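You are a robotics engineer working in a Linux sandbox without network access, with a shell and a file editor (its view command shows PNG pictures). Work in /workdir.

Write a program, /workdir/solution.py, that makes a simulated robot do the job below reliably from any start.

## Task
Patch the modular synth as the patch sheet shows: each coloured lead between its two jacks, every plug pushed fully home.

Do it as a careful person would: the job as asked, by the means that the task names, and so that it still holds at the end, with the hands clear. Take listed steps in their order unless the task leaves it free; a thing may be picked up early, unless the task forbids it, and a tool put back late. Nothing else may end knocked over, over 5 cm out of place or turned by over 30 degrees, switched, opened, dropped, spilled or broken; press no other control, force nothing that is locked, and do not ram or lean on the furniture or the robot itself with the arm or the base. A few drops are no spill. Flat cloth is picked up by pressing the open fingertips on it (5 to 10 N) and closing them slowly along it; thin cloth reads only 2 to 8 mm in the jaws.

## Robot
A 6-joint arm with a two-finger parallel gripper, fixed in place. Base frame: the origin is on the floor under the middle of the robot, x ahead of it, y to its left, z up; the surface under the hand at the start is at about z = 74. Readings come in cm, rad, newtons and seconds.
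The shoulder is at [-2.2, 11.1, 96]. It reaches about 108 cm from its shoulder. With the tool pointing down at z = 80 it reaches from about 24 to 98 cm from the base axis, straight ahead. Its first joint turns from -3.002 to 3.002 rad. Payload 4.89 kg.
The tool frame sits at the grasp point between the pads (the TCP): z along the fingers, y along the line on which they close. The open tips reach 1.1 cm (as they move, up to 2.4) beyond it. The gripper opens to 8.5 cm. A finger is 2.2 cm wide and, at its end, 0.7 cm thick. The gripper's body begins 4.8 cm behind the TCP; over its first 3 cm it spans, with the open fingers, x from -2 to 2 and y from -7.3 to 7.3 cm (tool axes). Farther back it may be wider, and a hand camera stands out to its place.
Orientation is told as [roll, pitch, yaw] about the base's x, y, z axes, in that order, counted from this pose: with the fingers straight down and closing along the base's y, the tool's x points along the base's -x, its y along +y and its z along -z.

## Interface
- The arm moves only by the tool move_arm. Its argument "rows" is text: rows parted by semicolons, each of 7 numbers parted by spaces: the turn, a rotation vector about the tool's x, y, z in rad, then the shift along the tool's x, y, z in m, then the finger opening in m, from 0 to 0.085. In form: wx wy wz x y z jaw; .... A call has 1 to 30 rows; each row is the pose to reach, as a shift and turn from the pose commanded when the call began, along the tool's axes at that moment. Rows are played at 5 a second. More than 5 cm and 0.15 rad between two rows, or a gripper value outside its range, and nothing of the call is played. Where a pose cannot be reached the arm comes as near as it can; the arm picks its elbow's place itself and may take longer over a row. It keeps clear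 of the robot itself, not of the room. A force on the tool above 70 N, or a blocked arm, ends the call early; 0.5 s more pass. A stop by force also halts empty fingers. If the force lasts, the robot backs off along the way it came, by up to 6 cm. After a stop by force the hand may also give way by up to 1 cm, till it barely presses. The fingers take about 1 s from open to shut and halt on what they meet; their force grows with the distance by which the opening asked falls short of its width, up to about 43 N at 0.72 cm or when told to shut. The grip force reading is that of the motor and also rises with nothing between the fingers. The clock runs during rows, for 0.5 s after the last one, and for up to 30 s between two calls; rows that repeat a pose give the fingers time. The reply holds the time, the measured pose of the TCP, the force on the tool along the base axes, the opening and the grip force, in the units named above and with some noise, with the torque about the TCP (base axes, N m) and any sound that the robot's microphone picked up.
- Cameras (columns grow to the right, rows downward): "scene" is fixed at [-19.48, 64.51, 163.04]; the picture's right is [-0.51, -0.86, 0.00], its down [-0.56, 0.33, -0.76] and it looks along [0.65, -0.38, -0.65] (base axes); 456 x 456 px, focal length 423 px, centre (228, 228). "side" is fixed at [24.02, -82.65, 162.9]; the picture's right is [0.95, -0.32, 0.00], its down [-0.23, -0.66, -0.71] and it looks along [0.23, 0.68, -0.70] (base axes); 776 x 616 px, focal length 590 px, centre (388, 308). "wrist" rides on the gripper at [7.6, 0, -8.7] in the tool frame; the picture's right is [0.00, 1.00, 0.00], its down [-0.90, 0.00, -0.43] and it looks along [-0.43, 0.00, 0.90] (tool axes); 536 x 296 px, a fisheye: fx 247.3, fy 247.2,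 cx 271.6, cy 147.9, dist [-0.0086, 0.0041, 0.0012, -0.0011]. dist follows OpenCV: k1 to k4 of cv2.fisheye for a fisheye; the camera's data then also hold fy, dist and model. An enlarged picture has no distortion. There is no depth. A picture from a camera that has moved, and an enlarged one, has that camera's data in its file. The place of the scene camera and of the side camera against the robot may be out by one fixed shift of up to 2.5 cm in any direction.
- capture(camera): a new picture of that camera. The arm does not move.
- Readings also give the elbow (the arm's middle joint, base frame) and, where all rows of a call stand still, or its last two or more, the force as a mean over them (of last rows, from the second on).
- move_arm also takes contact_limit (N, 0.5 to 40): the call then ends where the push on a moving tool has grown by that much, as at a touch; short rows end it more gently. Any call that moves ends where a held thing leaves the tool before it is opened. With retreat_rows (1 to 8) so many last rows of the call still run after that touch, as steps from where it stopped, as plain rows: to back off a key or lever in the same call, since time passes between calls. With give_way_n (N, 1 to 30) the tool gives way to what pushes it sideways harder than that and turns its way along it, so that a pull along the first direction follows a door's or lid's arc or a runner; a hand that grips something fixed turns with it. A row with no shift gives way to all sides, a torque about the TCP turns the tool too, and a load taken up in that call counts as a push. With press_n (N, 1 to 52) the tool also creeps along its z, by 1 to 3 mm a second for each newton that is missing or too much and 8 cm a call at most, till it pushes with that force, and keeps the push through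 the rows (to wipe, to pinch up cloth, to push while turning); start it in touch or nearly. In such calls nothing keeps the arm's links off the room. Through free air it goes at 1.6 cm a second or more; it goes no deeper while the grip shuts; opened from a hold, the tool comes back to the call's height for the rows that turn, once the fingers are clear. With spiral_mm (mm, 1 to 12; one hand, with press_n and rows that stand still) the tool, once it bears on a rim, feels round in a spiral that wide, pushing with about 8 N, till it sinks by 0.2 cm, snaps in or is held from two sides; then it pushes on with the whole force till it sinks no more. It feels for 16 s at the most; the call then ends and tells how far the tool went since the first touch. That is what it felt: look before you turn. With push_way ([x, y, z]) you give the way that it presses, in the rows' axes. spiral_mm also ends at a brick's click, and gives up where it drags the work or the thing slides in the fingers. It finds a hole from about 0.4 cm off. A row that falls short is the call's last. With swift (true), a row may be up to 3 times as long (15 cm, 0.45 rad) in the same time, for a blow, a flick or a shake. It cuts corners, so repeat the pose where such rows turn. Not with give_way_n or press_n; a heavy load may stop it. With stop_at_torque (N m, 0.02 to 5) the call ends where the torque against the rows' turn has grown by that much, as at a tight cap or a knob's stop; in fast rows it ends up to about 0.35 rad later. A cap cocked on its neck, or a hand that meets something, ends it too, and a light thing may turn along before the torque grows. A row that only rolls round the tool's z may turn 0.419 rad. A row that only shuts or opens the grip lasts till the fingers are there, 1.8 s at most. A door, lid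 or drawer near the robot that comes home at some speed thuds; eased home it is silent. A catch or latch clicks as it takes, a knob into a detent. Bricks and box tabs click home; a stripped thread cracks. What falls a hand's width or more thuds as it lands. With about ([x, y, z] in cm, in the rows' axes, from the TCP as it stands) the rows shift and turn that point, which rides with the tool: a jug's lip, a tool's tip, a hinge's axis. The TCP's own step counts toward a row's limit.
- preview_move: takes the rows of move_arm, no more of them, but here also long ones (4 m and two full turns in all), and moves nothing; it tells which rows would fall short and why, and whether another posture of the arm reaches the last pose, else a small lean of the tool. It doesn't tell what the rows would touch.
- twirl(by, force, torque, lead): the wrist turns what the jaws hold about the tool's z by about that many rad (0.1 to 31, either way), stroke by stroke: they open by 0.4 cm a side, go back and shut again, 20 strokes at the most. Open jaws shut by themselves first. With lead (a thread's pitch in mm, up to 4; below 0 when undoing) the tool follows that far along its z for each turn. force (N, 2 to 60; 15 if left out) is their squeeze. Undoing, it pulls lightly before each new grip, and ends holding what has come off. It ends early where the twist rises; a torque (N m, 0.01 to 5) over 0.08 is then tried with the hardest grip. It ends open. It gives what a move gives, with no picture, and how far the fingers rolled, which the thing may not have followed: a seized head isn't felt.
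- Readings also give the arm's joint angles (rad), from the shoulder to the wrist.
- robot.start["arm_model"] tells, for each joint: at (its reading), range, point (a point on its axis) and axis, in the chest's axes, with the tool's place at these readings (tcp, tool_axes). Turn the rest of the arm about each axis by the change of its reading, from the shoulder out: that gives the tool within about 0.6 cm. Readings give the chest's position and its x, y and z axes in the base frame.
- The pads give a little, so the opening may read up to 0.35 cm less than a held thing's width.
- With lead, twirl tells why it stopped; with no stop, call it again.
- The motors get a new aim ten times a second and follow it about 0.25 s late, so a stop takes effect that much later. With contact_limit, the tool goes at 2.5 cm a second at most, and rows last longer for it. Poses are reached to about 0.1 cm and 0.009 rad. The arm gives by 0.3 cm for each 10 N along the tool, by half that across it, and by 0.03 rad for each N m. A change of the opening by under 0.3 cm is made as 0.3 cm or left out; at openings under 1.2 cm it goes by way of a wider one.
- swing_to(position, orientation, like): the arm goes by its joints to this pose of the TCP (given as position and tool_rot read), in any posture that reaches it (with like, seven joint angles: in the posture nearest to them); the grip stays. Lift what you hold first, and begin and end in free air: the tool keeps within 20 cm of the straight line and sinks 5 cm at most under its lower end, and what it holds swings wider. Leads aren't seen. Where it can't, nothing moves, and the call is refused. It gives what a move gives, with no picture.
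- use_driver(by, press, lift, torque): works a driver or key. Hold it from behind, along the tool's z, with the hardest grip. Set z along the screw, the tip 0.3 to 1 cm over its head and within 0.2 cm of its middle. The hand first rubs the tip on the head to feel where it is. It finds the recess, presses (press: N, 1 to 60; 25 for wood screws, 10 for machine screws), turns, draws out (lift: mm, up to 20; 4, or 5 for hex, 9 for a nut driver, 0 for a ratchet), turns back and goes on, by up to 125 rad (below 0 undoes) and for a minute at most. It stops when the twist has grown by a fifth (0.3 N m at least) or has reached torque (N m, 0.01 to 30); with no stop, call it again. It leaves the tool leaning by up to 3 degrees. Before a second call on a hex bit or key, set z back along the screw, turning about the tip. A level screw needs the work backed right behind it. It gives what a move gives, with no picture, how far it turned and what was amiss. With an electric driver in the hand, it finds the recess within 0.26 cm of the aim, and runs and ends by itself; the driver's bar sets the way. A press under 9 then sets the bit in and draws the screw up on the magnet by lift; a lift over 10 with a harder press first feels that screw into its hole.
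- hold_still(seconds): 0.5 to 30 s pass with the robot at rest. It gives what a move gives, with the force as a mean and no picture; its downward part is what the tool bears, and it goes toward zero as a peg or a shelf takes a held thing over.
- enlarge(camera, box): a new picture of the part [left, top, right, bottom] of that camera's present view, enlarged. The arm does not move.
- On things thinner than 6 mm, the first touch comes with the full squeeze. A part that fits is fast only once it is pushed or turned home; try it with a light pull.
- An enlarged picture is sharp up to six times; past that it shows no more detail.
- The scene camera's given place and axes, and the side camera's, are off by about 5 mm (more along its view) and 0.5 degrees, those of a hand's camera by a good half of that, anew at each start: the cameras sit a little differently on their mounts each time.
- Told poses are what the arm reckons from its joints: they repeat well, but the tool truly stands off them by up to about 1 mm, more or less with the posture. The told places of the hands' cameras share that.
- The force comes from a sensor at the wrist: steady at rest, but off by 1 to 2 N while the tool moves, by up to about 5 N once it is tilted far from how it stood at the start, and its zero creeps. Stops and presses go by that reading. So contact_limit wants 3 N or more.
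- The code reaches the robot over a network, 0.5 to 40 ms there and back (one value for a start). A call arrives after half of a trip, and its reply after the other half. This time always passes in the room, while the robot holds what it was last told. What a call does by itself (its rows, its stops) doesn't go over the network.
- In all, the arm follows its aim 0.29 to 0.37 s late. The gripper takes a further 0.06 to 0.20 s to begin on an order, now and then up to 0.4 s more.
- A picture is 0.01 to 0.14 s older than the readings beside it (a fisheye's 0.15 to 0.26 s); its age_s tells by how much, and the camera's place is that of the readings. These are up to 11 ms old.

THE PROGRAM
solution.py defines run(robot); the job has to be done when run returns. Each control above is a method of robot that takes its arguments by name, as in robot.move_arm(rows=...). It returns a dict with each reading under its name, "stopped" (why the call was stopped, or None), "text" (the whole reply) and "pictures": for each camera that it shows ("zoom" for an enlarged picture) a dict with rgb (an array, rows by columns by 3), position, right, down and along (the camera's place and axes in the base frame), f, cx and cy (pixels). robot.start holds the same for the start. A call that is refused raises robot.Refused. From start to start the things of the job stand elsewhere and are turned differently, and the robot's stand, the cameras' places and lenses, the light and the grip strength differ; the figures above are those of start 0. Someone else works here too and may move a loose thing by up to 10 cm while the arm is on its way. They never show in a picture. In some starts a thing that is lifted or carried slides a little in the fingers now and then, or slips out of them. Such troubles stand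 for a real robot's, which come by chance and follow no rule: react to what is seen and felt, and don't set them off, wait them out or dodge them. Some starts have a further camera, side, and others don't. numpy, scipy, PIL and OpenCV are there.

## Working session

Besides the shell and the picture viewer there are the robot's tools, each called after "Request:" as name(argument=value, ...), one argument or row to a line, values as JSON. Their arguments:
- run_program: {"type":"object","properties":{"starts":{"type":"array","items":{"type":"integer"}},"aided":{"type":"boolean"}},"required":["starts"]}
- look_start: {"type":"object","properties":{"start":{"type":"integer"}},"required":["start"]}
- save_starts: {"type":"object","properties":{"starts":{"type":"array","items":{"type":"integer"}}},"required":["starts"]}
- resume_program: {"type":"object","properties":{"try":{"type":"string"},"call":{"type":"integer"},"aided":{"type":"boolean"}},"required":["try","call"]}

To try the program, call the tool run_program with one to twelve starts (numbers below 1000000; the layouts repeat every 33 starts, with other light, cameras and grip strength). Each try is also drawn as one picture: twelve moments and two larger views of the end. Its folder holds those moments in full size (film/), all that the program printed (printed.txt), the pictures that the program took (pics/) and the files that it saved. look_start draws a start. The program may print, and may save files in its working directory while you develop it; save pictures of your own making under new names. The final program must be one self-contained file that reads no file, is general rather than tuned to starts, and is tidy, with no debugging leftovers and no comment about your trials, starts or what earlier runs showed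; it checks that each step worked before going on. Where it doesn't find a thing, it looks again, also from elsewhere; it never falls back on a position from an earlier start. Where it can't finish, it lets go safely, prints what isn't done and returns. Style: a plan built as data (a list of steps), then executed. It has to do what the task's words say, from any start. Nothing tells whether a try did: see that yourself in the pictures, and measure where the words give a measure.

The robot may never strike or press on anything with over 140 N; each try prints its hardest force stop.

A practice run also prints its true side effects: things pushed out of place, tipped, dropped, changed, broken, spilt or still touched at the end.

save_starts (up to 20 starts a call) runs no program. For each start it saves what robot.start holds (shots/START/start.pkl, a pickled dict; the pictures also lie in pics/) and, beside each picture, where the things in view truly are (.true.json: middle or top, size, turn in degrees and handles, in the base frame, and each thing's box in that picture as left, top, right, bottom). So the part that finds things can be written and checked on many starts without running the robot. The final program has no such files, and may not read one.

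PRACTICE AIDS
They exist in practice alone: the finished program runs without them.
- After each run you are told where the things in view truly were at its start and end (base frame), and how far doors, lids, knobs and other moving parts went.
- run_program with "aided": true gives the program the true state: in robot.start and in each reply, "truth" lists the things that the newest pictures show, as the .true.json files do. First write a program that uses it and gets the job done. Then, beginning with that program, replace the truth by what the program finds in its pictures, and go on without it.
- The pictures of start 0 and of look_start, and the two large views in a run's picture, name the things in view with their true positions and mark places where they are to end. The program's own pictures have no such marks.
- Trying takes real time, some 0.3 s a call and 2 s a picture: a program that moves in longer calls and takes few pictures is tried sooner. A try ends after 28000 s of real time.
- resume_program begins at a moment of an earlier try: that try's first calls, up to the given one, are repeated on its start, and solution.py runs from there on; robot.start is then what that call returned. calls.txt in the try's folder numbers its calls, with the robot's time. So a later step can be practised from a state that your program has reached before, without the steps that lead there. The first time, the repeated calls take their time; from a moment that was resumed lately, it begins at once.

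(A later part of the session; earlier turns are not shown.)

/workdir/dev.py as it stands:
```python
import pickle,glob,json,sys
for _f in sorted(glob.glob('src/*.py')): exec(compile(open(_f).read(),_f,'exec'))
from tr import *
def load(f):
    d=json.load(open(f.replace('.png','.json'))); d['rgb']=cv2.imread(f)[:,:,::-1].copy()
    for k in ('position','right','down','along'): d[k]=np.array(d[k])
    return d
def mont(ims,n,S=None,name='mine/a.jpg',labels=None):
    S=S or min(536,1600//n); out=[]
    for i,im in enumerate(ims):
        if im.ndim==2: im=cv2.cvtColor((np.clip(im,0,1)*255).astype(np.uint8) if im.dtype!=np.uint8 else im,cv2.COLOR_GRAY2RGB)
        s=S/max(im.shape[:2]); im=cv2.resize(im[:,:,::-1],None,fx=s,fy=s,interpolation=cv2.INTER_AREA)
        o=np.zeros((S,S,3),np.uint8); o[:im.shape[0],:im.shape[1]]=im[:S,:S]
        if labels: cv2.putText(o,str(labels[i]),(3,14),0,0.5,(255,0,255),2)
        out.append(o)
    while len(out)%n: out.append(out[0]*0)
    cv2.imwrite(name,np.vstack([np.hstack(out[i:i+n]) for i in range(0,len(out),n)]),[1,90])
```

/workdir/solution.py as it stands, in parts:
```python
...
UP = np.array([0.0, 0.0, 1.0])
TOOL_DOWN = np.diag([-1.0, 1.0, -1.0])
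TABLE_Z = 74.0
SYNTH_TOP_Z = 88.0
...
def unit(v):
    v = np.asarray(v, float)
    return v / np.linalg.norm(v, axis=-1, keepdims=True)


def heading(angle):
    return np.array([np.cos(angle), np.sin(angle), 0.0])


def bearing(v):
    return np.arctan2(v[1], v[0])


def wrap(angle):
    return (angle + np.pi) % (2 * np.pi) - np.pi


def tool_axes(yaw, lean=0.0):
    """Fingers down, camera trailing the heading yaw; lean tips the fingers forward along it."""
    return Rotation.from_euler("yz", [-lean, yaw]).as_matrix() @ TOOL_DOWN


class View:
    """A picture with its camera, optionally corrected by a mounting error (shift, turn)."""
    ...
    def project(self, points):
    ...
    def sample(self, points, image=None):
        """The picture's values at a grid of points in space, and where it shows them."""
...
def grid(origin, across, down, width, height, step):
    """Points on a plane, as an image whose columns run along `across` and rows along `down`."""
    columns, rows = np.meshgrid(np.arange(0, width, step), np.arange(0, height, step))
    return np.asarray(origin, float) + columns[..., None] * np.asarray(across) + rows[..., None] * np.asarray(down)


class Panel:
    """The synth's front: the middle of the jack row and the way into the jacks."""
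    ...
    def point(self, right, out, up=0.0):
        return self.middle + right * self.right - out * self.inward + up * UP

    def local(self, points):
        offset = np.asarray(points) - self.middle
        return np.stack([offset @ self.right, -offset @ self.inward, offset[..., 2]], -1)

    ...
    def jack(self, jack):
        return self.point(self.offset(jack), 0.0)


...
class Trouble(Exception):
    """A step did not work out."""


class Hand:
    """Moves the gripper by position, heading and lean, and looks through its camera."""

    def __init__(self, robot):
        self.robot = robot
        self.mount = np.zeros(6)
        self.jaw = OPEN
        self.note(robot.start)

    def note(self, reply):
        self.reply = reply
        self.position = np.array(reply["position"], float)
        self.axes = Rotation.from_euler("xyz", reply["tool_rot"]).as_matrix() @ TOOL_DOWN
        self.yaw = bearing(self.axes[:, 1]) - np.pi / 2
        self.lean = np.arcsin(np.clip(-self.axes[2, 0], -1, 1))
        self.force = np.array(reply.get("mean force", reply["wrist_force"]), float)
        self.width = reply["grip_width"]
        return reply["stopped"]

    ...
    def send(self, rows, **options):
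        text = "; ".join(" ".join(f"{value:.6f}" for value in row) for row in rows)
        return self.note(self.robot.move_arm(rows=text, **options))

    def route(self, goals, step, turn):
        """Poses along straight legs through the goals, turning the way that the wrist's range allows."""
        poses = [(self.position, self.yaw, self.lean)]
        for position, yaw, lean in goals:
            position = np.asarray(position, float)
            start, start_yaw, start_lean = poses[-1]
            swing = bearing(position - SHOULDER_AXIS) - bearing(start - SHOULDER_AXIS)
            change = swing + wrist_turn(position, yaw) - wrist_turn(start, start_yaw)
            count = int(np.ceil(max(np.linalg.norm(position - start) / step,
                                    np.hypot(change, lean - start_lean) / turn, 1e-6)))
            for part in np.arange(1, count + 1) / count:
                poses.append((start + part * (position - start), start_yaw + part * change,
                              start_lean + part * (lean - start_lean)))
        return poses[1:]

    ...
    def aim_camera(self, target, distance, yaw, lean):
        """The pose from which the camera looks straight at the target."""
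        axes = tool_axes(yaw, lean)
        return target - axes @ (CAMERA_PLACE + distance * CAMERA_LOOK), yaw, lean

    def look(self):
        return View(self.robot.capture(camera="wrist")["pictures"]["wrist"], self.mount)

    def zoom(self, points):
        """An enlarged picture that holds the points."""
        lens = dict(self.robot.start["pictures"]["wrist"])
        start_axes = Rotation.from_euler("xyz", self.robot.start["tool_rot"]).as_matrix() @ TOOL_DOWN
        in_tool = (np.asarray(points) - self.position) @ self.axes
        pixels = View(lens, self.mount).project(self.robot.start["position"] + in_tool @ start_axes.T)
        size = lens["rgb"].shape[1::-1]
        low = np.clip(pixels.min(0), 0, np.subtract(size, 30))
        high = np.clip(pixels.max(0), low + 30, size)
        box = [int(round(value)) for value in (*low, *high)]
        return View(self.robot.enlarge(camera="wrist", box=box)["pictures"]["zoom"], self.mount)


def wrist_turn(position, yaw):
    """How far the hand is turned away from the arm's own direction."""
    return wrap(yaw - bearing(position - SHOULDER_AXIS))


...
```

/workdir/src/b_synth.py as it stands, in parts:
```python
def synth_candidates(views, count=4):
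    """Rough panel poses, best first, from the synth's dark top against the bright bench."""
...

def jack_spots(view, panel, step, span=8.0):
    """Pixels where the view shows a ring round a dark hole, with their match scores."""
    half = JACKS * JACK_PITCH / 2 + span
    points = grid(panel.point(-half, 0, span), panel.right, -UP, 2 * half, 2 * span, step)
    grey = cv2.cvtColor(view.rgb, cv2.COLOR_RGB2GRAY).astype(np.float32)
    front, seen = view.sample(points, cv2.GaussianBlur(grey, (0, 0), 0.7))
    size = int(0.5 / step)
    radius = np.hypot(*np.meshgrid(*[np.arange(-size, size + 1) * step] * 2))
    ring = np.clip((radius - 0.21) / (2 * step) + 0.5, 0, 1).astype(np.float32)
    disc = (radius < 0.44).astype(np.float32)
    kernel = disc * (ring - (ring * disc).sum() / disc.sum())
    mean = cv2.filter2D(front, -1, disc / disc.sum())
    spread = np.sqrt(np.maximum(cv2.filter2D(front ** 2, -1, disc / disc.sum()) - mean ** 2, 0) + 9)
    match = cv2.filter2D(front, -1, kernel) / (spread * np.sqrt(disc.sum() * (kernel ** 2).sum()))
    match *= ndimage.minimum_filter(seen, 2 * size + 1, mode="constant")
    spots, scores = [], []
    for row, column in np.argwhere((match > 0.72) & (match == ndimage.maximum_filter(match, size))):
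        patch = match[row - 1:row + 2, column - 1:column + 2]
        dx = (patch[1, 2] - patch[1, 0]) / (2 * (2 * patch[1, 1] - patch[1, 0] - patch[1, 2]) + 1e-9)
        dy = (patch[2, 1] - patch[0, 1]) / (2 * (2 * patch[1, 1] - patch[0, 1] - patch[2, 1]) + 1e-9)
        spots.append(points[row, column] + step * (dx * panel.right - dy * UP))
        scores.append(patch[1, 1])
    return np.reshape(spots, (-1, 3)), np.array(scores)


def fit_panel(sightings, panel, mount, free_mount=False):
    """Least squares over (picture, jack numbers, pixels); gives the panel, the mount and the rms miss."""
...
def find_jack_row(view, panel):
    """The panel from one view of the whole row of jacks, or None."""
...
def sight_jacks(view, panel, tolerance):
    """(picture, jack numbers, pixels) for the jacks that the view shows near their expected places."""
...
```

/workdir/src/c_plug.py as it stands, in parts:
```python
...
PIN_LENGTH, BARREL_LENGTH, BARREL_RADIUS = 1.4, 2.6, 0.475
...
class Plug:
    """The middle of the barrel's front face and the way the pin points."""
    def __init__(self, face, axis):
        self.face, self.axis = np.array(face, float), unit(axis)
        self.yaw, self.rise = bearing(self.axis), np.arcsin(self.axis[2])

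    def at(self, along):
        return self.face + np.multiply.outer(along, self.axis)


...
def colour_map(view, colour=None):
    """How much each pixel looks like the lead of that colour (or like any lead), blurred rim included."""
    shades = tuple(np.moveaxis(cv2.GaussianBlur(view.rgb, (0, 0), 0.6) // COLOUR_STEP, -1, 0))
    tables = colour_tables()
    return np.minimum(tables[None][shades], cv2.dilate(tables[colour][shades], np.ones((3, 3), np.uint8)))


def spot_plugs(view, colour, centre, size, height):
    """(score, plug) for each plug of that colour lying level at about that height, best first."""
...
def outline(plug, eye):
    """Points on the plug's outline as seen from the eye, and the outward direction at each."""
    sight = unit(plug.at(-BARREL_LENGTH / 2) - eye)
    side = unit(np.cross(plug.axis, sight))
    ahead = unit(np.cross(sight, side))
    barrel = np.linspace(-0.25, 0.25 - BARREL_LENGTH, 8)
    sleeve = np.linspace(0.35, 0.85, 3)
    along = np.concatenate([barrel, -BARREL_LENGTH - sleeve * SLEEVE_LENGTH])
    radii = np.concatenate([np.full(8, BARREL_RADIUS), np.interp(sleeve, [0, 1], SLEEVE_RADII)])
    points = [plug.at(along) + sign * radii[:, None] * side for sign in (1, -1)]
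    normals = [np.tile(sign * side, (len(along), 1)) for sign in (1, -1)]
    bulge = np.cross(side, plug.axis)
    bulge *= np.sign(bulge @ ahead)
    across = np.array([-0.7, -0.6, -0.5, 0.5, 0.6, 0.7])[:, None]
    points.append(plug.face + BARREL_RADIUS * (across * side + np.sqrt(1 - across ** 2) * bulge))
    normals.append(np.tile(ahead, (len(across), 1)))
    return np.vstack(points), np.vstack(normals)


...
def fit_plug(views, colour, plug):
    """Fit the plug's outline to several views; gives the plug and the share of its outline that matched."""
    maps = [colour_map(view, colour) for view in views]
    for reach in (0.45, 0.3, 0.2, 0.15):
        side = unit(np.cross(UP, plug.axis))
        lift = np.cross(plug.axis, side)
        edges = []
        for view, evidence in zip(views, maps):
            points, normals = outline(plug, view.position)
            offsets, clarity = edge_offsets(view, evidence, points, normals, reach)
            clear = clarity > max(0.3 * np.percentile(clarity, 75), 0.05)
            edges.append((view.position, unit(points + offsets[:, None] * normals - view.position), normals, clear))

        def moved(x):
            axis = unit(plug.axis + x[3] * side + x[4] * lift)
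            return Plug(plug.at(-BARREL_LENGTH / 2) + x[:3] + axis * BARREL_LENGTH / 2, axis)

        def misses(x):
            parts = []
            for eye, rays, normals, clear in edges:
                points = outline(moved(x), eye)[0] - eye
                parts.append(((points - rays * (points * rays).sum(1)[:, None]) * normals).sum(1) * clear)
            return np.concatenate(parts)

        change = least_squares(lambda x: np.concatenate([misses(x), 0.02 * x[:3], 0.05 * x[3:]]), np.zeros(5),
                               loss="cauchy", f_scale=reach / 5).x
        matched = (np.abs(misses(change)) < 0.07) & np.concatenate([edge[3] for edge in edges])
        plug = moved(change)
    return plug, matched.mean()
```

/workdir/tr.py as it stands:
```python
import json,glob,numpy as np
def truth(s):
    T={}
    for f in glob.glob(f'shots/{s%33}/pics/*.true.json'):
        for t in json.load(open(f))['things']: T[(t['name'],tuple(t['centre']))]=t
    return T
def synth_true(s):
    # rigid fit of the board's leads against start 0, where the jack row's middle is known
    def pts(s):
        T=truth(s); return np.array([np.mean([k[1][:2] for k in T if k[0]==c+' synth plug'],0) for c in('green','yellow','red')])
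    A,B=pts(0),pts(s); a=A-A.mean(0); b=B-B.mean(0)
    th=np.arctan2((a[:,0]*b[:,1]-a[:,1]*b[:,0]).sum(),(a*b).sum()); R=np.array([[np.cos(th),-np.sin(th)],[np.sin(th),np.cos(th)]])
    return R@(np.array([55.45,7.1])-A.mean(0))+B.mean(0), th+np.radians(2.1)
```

View /workdir/mine/a.jpg

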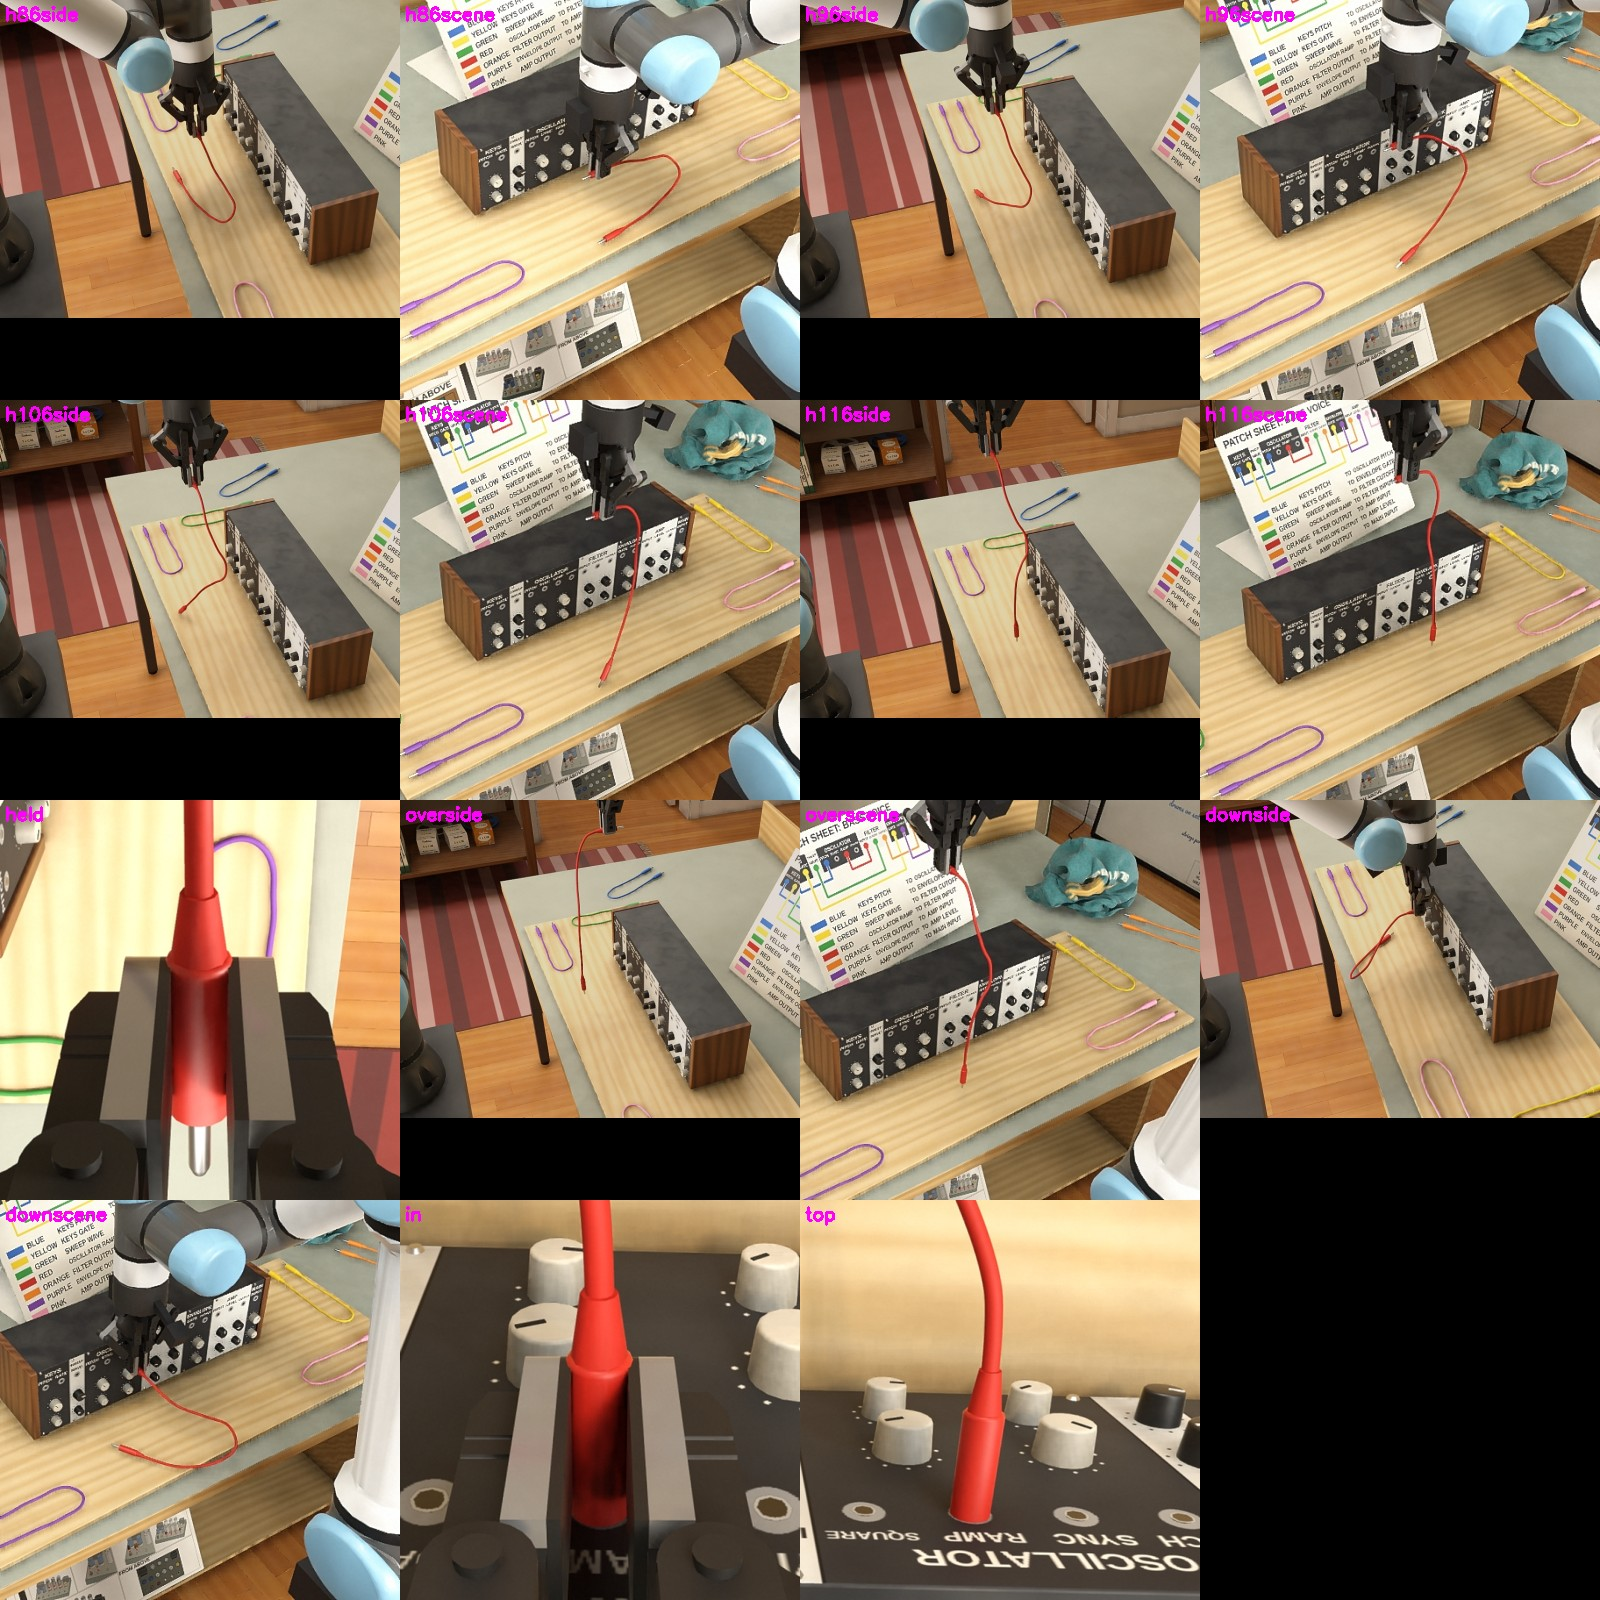

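```bash
cd /workdir; cat > src/e_hand.py <<'E'


CAMERA_PLACE = np.array([7.65, 0.0, -8.7])
CAMERA_LOOK = np.array([-0.43, 0.0, 0.903])
SHOULDER = np.array([6.0, 0.0, 96.0])
WRIST_LINKS = (13.3, 10.0, 24.2)
LONGEST_STRETCH = 80.6
OPEN = 8.5


class Trouble(Exception):
    """A step did not work out."""


def stretch(position, axes):
    """How far the wrist stands from the shoulder, in the arm's plane, with the tool at that pose."""
    wrist = position - WRIST_LINKS[2] * axes[:, 2] - SHOULDER
    aside = heading(bearing(wrist) - np.arcsin(min(WRIST_LINKS[0] / np.hypot(*wrist[:2]), 1)) + np.pi / 2)
    return np.linalg.norm(wrist - WRIST_LINKS[1] * unit(np.cross(axes[:, 2], aside)) - WRIST_LINKS[0] * aside)


def reaching_axes(position, yaw, lean):
    """The tool's axes, tipped away from the robot as far as it takes to reach the position."""
    hinge = unit(np.cross(position - SHOULDER, UP))
    for tilt in np.radians(np.arange(0, 61, 1)):
        axes = Rotation.from_rotvec(tilt * hinge).as_matrix() @ tool_axes(yaw, lean)
        if stretch(position, axes) <= LONGEST_STRETCH:
            break
    return axes


def wrist_turn(position, yaw):
    """How far the hand is turned away from the arm's own direction."""
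    offset = position - SHOULDER
    return wrap(yaw - bearing(offset) + np.arcsin(min(WRIST_LINKS[0] / np.hypot(*offset[:2]), 1)))


class Hand:
    """Moves the gripper by position, heading and lean, and looks through its camera."""

    def __init__(self, robot):
        self.robot = robot
        self.mount = np.zeros(6)
        self.jaw = OPEN
        self.note(robot.start)
        self.yaw, self.lean = bearing(self.axes[:, 1]) - np.pi / 2, 0.0
        self.first_pose = self.position, self.axes

    def note(self, reply):
        self.reply = reply
        self.position = np.array(reply["position"], float)
        self.axes = Rotation.from_euler("xyz", reply["tool_rot"]).as_matrix() @ TOOL_DOWN
        self.force = np.array(reply.get("mean force", reply["wrist_force"]), float)
        self.width = reply["grip_width"]
        return reply["stopped"]

    def send(self, rows, **options):
        """Play (turn, shift) rows given in the tool's axes; tells why the arm stopped early, if it did."""
        text = "; ".join(" ".join(f"{value:.6f}" for value in (*turn, *np.divide(shift, 100), self.jaw / 100))
                         for turn, shift in rows)
        return self.note(self.robot.move_arm(rows=text, **options))

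    def route(self, goals, step, turn):
        """Poses along straight legs through the goals, turning the way that the wrist's range allows."""
        corners = [np.array([*self.position, wrist_turn(self.position, self.yaw), self.lean])]
        corners += [np.array([*position, wrist_turn(position, yaw), lean]) for position, yaw, lean in goals]
        poses = []
        for start, end in zip(corners, corners[1:]):
            count = int(np.ceil(max(np.linalg.norm((end - start)[:3]) / step, np.hypot(*(end - start)[3:]) / turn, 0.1)))
            for between in np.linspace(start, end, count + 1)[1:]:
                poses.append((between[:3], between[3] - wrist_turn(between[:3], 0.0), between[4]))
        return poses

    def through(self, goals, step=4.0, turn=0.11, **options):
        """Go through (position, yaw, lean) goals; tells why the arm stopped early, if it did."""
        poses = self.route(goals, step, turn)
        poses += poses[-1:] * 2
        while poses:
            rows, last = [], Rotation.identity()
            while poses and len(rows) < 30:
                position, yaw, lean = poses[0]
                wanted = Rotation.from_matrix(self.axes.T @ reaching_axes(position, yaw, lean))
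                change = (last.inv() * wanted).as_rotvec()
                part = min(1.0, 0.14 / (np.linalg.norm(change) + 1e-9))
                last = last * Rotation.from_rotvec(part * change)
                rows.append((last.as_rotvec(), (position - self.position) @ self.axes))
                if part == 1.0:
                    poses.pop(0)
            stopped = self.send(rows, **options)
            self.yaw, self.lean = yaw, lean
            if stopped:
                self.yaw = bearing(self.axes[:, 1]) - np.pi / 2
                self.lean = np.arcsin(np.clip(-self.axes[2, 0], -1, 1))
                return stopped
        return None

    def go(self, position, yaw=None, lean=None, **options):
        return self.through([(position, self.yaw if yaw is None else yaw, self.lean if lean is None else lean)],
                            **options)

    def nudge(self, shift, rows=1, **options):
        """Shift the aim, whatever the arm has given under load, and let the force settle."""
        parts = [*np.arange(1, rows + 1) / rows, 1, 1]
        return self.send([(np.zeros(3), part * np.asarray(shift) @ self.axes) for part in parts], **options)

    def set_jaw(self, opening):
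        self.jaw = opening
        return self.nudge(np.zeros(3))

    def aim_camera(self, target, distance, yaw, lean):
        """The pose from which the camera looks straight at the target."""
        axes = tool_axes(yaw, lean)
        return target - axes @ (CAMERA_PLACE + distance * CAMERA_LOOK), yaw, lean

    def look(self):
        return View(self.robot.capture(camera="wrist")["pictures"]["wrist"], self.mount)

    def zoom(self, points):
        """An enlarged picture that holds the points."""
        lens = View(self.robot.start["pictures"]["wrist"], self.mount)
        position, axes = self.first_pose
        pixels = lens.project(position + (np.asarray(points) - self.position) @ self.axes @ axes.T)
        size = lens.rgb.shape[1::-1]
        low = np.clip(pixels.min(0), 0, np.subtract(size, 30))
        high = np.clip(pixels.max(0), low + 30, size)
        box = [int(round(value)) for value in (*low, *high)]
        return View(self.robot.enlarge(camera="wrist", box=box)["pictures"]["zoom"], self.mount)
E
cat >> src/b_synth.py <<'E'


class PanelPrint:
    """The lettering above the jacks, by which the synth is followed while its jacks fill up."""

    STEP, HALF_LENGTH, LOW, HIGH, PATCH = 0.05, 21.0, 0.6, 3.0, 3.0

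    def __init__(self, views, panel):
        images, seen = zip(*[self.front(view, panel, 0.0) for view in views])
        rights = np.arange(images[0].shape[1]) * self.STEP - self.HALF_LENGTH
        nearness = [mask / (1 + np.abs(rights - panel.local(view.position)[0])) for view, mask in zip(views, seen)]
        self.image = np.choose(np.argmax(nearness, 0), images)

    def front(self, view, panel, margin):
        corner = panel.point(-self.HALF_LENGTH - margin, 0, self.HIGH + margin)
        size = 2 * (self.HALF_LENGTH + margin) - self.STEP / 2, self.HIGH - self.LOW + 2 * margin - self.STEP / 2
        grey = np.log(cv2.cvtColor(view.rgb, cv2.COLOR_RGB2GRAY).astype(np.float32) + 40)
        image, seen = view.sample(grid(corner, panel.right, -UP, *size, self.STEP), grey)
        return cv2.GaussianBlur(image, (0, 0), 1.2) - cv2.GaussianBlur(image, (0, 0), 6), seen

    def matches(self, view, panel, margin):
        """Places on the panel (right, up) and the rays along which the view sees them."""
        image, seen = self.front(view, panel, margin)
        width, spare = round(self.PATCH / self.STEP), round(2 * margin / self.STEP)
        places, found = [], []
        for column in range(0, self.image.shape[1] - width + 1, width // 2):
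            window = slice(column, column + width + spare)
            if not seen[seen.shape[0] // 2, window][spare // 2:spare // 2 + width].all():
                continue
            score = cv2.matchTemplate(image[:, window], self.image[:, column:column + width], cv2.TM_CCOEFF_NORMED)
            row, across = np.unravel_index(score.argmax(), score.shape)
            if score.max() > 0.6 and 0 < row < spare and 0 < across < spare:
                shift = (peak_offset(score, row, across) + [across, row]) * self.STEP - margin
                places.append([column * self.STEP + self.PATCH / 2 - self.HALF_LENGTH, (self.LOW + self.HIGH) / 2])
                found.append(panel.point(places[-1][0] + shift[0], 0, places[-1][1] - shift[1]))
        return np.reshape(places, (-1, 2)), unit(np.reshape(found, (-1, 3)) - view.position)

    def follow(self, views, panel):
        """The panel as it stands in these views, or None if its lettering is not near the place given."""
        for margin in (2.0, 0.4):
            sightings = [(view.position, *self.matches(view, panel, margin)) for view in views]

            def moved(x):
                return Panel(panel.point(x[0], x[1]), panel.yaw + x[2])

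            def misses(x):
                trial = moved(x)
                return np.vstack([np.cross(trial.middle + places @ [trial.right, UP] - eye, rays)
                                  for eye, places, rays in sightings])

            change = np.zeros(3)
            for scale in (0.3, 0.03):
                change = least_squares(lambda x: np.append(misses(x), x * [0.003, 0.003, 0.5]), change, loss="cauchy",
                                       f_scale=scale, x_scale=[1, 1, 0.05]).x
            agreed = np.linalg.norm(misses(change), axis=1) < 0.08 + margin / 10
            if agreed.sum() < max(4, 0.6 * len(agreed)):
                return None
            panel = moved(change)
        return panel
E
python3 - <<'E'
s=open('/workdir/src/b_synth.py').read()
old=s[s.index("        patch = match[row - 1"):s.index("    return np.reshape(spots")]
s=s.replace(old,'''        spots.append(points[row, column] + step * peak_offset(match, row, column) @ [panel.right, -UP])
        scores.append(match[row, column])
''')
s=s.replace("def jack_spots",'''def peak_offset(scores, row, column):
    """Where, as columns and rows from that cell, a parabola through its neighbours has its top."""
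    lines = scores[row, column - 1:column + 2], scores[row - 1:row + 2, column]
    return np.array([(after - before) / (2 * (2 * peak - before - after) + 1e-9) for before, peak, after in lines])


def jack_spots''')
open('/workdir/src/b_synth.py','w').write(s)
E
cat > src/f_job.py <<'E'


GRIP_BEHIND_FACE = 1.55
GRIP_BELOW_TCP = 2.0
BOARD_Z = 74.9
HOVER_Z = 98.0
HANG_Z = 127.0
LANE_OUT = 8.0


def plug_contrast(view, evidence, plug):
    points, normals = outline(plug, view.position)
    levels, _ = view.sample(np.stack([points - 0.2 * normals, points + 0.2 * normals]), evidence)
    return np.mean(levels[0] - levels[1])


def place_plugs(views, colour, centre, size):
    """The plugs of that colour that the views agree on, best first."""
    maps = [colour_map(view, colour) for view in views]
    found = []
    for first, view in enumerate(views):
        for _, guess in spot_plugs(view, colour, centre, size, centre[2])[:4]:
            sight = guess.face - view.position
            trials = [Plug(view.position + sight * (z - view.position[2]) / sight[2], guess.axis)
                      for z in np.arange(TABLE_Z + 0.3, SYNTH_TOP_Z + 1, 0.3)]
            guess = max(trials, key=lambda trial: plug_contrast(views[first - 1], maps[first - 1], trial))
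            found.append(fit_plug(views, colour, guess))
    plugs = []
    for plug, match in sorted(found, key=lambda pair: -pair[1]):
        if match > 0.7 and all(np.linalg.norm(plug.middle - other.middle) > 0.85 for other in plugs):
            plugs.append(plug)
    return plugs


def square(centre, half):
    return [centre + [a, b, 0] for a in (-half, half) for b in (-half, half)]


class Patcher:
    def __init__(self, robot):
        self.robot, self.hand = robot, Hand(robot)
        self.panel = self.lettering = self.grip = None

    def find_synth(self):
        hand = self.hand
        views = [View(picture) for name, picture in self.robot.start["pictures"].items() if name != "wrist"]
        hand.go(hand.position * [1, 1, 0] + 112 * UP)
        for panel in synth_candidates(views):
            hand.go(*hand.aim_camera(panel.middle, 36, panel.yaw, np.radians(30)))
            view = hand.zoom([panel.point(right, 0, up) for right in (-27, 0, 27) for up in (-6, 6)])
            panel = find_jack_row(view, panel)
            if panel:
                break
        sightings, pictures = [sight_jacks(view, panel, 0.5)], []
        for right, distance, turn, lean in [(-14, 22, 0, 30), (0, 22, 0, 30), (14, 22, 0, 30), (12, 20, -45, 15),
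                                            (14, 17, 0, 0), (0, 17, 0, 0), (-14, 17, 0, 0), (-12, 20, 45, 15)]:
            hand.go(*hand.aim_camera(panel.point(right, 0), distance, panel.yaw + np.radians(turn), np.radians(lean)))
            view = hand.zoom([panel.point(right + aside, 0, up) for aside in (-8.5, 8.5) for up in (-1, 2)])
            pictures.append(view.picture)
            sightings.append(sight_jacks(view, panel, 1.0))
            panel, hand.mount, miss = fit_panel(sightings, panel, hand.mount, True)
        self.panel, self.lettering = panel, PanelPrint([View(picture, hand.mount) for picture in pictures[:3]], panel)
        log("panel", panel.middle, np.degrees(panel.yaw), miss)
        keep("ref", pictures[:3], self)

    def rise(self, height=HOVER_Z):
        if self.hand.position[2] < height - 0.5:
            self.hand.go(self.hand.position * [1, 1, 0] + height * UP)

    def stereo(self, target, across, half, yaw, height, base=6.0):
        """Two enlarged views of the target from above, apart along `across`."""
        hand, views = self.hand, []
        for sign in sorted((1, -1), key=lambda sign: -sign * across @ (hand.position - target)):
            eye = target + height * UP + sign * base * across - 0.25 * height * heading(yaw)
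            hand.go(eye - tool_axes(yaw) @ CAMERA_PLACE, yaw, 0.0)
            views.append(hand.zoom(square(target, half)))
        return views

    def loose_plugs(self, colour, centre, half):
        hand = self.hand
        self.rise()
        hand.set_jaw(OPEN)
        hand.go(*hand.aim_camera(centre, 45, self.panel.yaw, np.radians(-10)))
        view = hand.zoom(square(centre, half))
        keep("wide" + colour, [view.picture], self)
        for score, guess in spot_plugs(view, colour, centre, 2.4 * half, BOARD_Z):
            if abs(self.panel.local(guess.face)[1]) < 4 and abs(self.panel.local(guess.face)[0]) < 24:
                continue
            views = self.stereo(guess.middle, np.cross(UP, guess.axis), 7, guess.yaw, 30)
            keep("near" + colour, [view.picture for view in views], self)
            plugs = place_plugs(views, colour, guess.middle, 15)
            log(colour, score, [(self.panel.local(p.middle), np.degrees([wrap(p.yaw - self.panel.yaw), p.rise])) for p in plugs])
            if plugs:
                return plugs
        raise Trouble(f"no {colour} plug found")

    def take(self, plug):
        hand = self.hand
        yaw, lean = plug.yaw, plug.rise
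        goal = plug.at(-GRIP_BEHIND_FACE) - GRIP_BELOW_TCP * tool_axes(yaw, lean)[:, 2]
        if stretch(goal + UP, tool_axes(yaw, lean)) > LONGEST_STRETCH:
            raise Trouble("out of reach")
        hand.jaw = 2.2
        hand.through([(goal * [1, 1, 0] + hand.position[2] * UP, yaw, lean), (goal + 1.0 * UP, yaw, lean)], step=3.0)
        touched = hand.go(goal - 0.3 * UP, yaw, lean, step=0.15, contact_limit=4)
        log("take", bool(touched), hand.position - goal)
        hand.go(goal * [1, 1, 0] + (hand.position[2] + (0.15 if touched else 0.25)) * UP, yaw, lean)
        hand.set_jaw(0.0)
        self.grip = Plug((plug.face - hand.position) @ hand.axes * [1, 0, 1], plug.axis @ hand.axes * [1, 0, 1])
        log("width", hand.width, self.grip.face, self.grip.axis)
        self.held_picture("grip")
        if not 0.7 < hand.width < 1.1:
            raise Trouble("no plug in the fingers")

    def held_picture(self, name):
        hand = self.hand
        keep(name, [hand.zoom([hand.position + hand.axes @ [a, b, 2] for a in (-3.6, 3.0) for b in (-2, 2)]).picture], self)

    def jack_pose(self, jack, out, up=0.0):
        """The hand's pose with the held plug's face that far out from the jack, and level."""
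        lean = np.arcsin(self.grip.axis[2])
        face = self.panel.point(self.panel.offset(jack), out, up)
        return face - tool_axes(self.panel.yaw, lean) @ self.grip.face, self.panel.yaw, lean

    def lay_out(self, jack, side):
        """Lift the whole lead clear and trail its free plug along the bench on that side of the jack."""
        hand, panel = self.hand, self.panel
        right, out, _ = panel.local(hand.position)
        yaw = panel.yaw + side * np.pi / 4
        level = panel.middle[2]
        start = side * 24 + panel.offset(jack)
        hand.through([(hand.position + 6 * UP, hand.yaw, hand.lean),
                      (panel.point(np.clip(right, -40, 40), np.clip(out, 0, 8), HANG_Z - level), hand.yaw, 0.0),
                      (panel.point(start, LANE_OUT - 6, HANG_Z - level), yaw, 0.0),
                      (panel.point(start, LANE_OUT - 6, 114 - level), yaw, 0.0)], step=3.0)
        snap("hang", self)
        hand.through([(panel.point(start - side * 14, LANE_OUT - 4, 104 - level), yaw, 0.0),
                      self.jack_pose(jack, 3.0, 8.0)], step=2.0)

    def bring(self, jack):
        hand = self.hand
        pose = self.jack_pose(jack, 3.0, 7.0)
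        right = self.panel.local(hand.position)[0]
        inward = np.sign(self.panel.offset(jack) - right) * self.panel.right
        hand.through([(hand.position + 3 * UP, hand.yaw, hand.lean),
                      (hand.position * [1, 1, 0] + pose[0][2] * UP + 3 * inward, hand.yaw, hand.lean), pose], step=2.5)

    def follow_panel(self, views):
        panel = self.lettering.follow(views, self.panel)
        if panel is None:
            log("LOST PANEL")
            return
        log("panel moved", self.panel.local(panel.middle)[:2], np.degrees(panel.yaw - self.panel.yaw))
        self.panel = panel

    def insert(self, jack):
        hand = self.hand
        right = self.panel.offset(jack)
        view = hand.zoom([self.panel.point(np.clip(right + aside, -22, 22), 0, up) for aside in (-14, 14) for up in (0, 3)])
        keep("pre", [view.picture], self)
        self.follow_panel([view])
        self.held_picture("held")
        panel = self.panel
        hand.through([self.jack_pose(jack, 2.4, 3.0), self.jack_pose(jack, 2.0)], step=1.5)
        hand.go(*self.jack_pose(jack, 1.7))
        zero, trace = hand.force, []
        for _ in range(30):
            out = panel.local(hand.position + hand.axes @ self.grip.face)[1]
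            aside, push, lift = panel.local(panel.middle + hand.force - zero)
            trace.append(f"{out:.2f}:{aside:.0f},{push:.1f},{lift:.0f}")
            if (out < 0.1 and push > 11) or out < -0.3 or push > 20:
                break
            ease = 0.012 * aside * panel.right + 0.022 * lift * UP
            hand.nudge(ease + (0.3 if out > 0.7 else 0.08) * panel.inward)
        log("push", " ".join(trace))
        hand.nudge(-0.012 * push * panel.inward)
        hand.set_jaw(1.7)
        hand.go(hand.position + 5 * UP + 0.3 * -panel.inward, step=2.0)

    def check(self, colour, jack):
        self.hand.jaw = OPEN
        self.rise(94)
        views = self.stereo(self.panel.point(self.panel.offset(jack), 1.0), self.panel.right, 7, self.panel.yaw - 0.0, 20, 4)
        keep("check", [view.picture for view in views], self)
        self.follow_panel(views)
        plug, match = fit_plug(views, colour, Plug(self.panel.jack(jack), self.panel.inward))
        log("CHECK", colour, jack, self.panel.local(plug.face) - [self.panel.offset(jack), 0, 0], match)

    def patch(self, colour, first, second, where):
        panel = self.panel
        side = np.sign(panel.offset(first))
        plugs = self.loose_plugs(colour, panel.point(*where, -9.5), 22)
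        plug = min(plugs, key=lambda plug: stretch(plug.middle, tool_axes(plug.yaw)))
        self.take(plug)
        self.lay_out(first, side)
        self.insert(first)
        self.check(colour, first)
        snap("one", self)
        self.take(self.loose_plugs(colour, panel.point(panel.offset(first) + side * 18, 6, -9.5), 20)[0])
        self.bring(second)
        self.insert(second)
        self.check(colour, second)
E
cat > devlog.py <<'E'


import pickle
KEPT = []
def _fmt(x):
    if isinstance(x, (np.ndarray, list, tuple)): return "[" + " ".join(_fmt(v) for v in x) + "]"
    return f"{x:.2f}" if isinstance(x, (float, np.floating)) else str(x)
def log(*a):
    open("log.txt", "a").write(" ".join(_fmt(x) for x in a) + "\n")
def keep(name, pictures, job):
    p = job.panel
    KEPT.append(dict(name=name, pics=pictures, panel=p and (p.middle, p.yaw), mount=job.hand.mount, pose=(job.hand.position, job.hand.axes),
                     grip=job.grip and (job.grip.face, job.grip.axis)))
    log("#", len(KEPT) - 1, name, job.hand.reply["clock"])
def snap(name, job, R=50):
    P = job.panel.point(0, 5, 0); v = View(job.robot.start["pictures"]["scene"]); uv = v.project(P)
    r = R * v.focal[0] / np.linalg.norm(P - v.position); h, w = v.rgb.shape[:2]
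    box = [int(max(uv[0] - r, 0)), int(max(uv[1] - r, 0)), int(min(uv[0] + r, w)), int(min(uv[1] + r, h))]
    keep(name, [job.robot.enlarge(camera="scene", box=box)["pictures"]["zoom"]], job)
def dump():
    pickle.dump(KEPT, open("kept.pkl", "wb"))
E
cat > t5.py <<'E'
def run(robot):
    job=Patcher(robot)
    try:
        job.find_synth()
        for c,a,b,w in [('pink',15,14,(35,5)),('purple',13,11,(-35,5)),('red',5,7,(-3,8)),('green',2,8,(-40,-5)),('yellow',1,10,(40,-5)),('orange',12,9,(58,-5)),('blue',0,3,(-58,-5))]:
            try: job.patch(c,a,b,w)
            except Trouble as e: log('TROUBLE',c,e); job.hand.set_jaw(2.2); job.rise()
        job.hand.go(*job.hand.aim_camera(job.panel.point(0,5),40,job.panel.yaw,0.1)); keep('end',[job.hand.zoom(square(job.panel.point(0,5),26)).picture],job)
    finally: dump()
E
python3 - <<'E'
s=open('/workdir/src/c_plug.py').read()
s=s.replace("np.arcsin(self.axis[2])\n","np.arcsin(self.axis[2])\n        self.middle = self.at(-BARREL_LENGTH / 2)\n")
s=s.replace("plug.at(-BARREL_LENGTH / 2)","plug.middle")
open('/workdir/src/c_plug.py','w').write(s)
E
cat > k.py <<'E'
exec(open('dev.py').read())
K=pickle.load(open(glob.glob(f'runs/{sys.argv[1]}*/kept.pkl')[0],'rb')); n=int(sys.argv[2]); ims=[];L=[]
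for i,k in enumerate(K):
    if any(a==str(i) or (not a.isdigit() and k['name'].startswith(a)) for a in sys.argv[3:]):
        for p in k['pics']: ims.append(p['rgb']); L.append(f"{i} {k['name']}")
mont(ims,n,labels=L)
E
cat src/*.py devlog.py t5.py > solution.py
```

```text
(no output)
```

Request:
run_program(
  starts=[2],
)

```text
start 2: the program ran to its end; ended at 816 s after 587 calls; force stops 0; side effects: none; picture: runs/012_start2/film.png
truly, at the start (base frame, cm): blue synth lead middle [44.7, 66.9, 74.2]; blue synth plug middle [55.2, 67.8, 74.5], turned 37.0 degrees; blue synth plug middle [54.7, 63.6, 74.5], turned -6.0 degrees; yellow synth lead middle [58.1, -32.5, 75.1]; yellow synth plug middle [68.3, -30.4, 75.4], turned -44.0 degrees; yellow synth plug middle [68.3, -34.6, 75.4], turned -77.0 degrees; green synth lead middle [58.0, 46.5, 75.1]; green synth plug middle [68.4, 48.6, 75.4], turned 81.0 degrees; green synth plug middle [68.4, 44.4, 75.4], turned -58.0 degrees; red synth lead middle [43.8, 4.0, 75.1]; red synth plug middle [41.7, 14.3, 75.4], turned 162.0 degrees; red synth plug middle [45.9, 14.3, 75.4], turned 167.0 degrees; orange synth lead middle [56.0, -54.2, 74.2]; orange synth plug middle [66.1, -51.6, 74.5], turned -46.0 degrees; orange synth plug middle [66.3, -55.8, 74.5], turned -76.0 degrees; purple synth lead middle [43.8, 35.5, 75.1]
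truly, at the end (base frame, cm): blue synth lead middle [46.5, 22.8, 82.6]; blue synth plug middle [55.6, 18.9, 84.7], turned -90.0 degrees; blue synth plug middle [55.7, 26.8, 84.7], turned 9.0 degrees; yellow synth lead middle [44.9, 28.9, 78.6]; yellow synth plug middle [55.2, 24.2, 84.7], turned 87.0 degrees; yellow synth plug middle [47.7, 41.5, 75.4], turned 169.0 degrees; green synth lead middle [47.5, 13.5, 82.8]; green synth plug middle [55.5, 5.7, 84.7], turned -90.0 degrees; green synth plug middle [55.6, 21.5, 84.7], turned -63.0 degrees; red synth lead middle [47.2, 9.9, 80.9]; red synth plug middle [55.6, 13.6, 84.7], turned -79.0 degrees; red synth plug middle [55.7, 8.3, 84.7], turned 90.0 degrees; orange synth lead middle [46.4, -0.9, 82.4]; orange synth plug middle [55.5, -4.9, 84.7], turned 87.0 degrees; orange synth plug middle [55.5, 3.0, 84.7], turned 90.0 degrees; purple synth lead middle [46.9, -4.6, 81.1]
```

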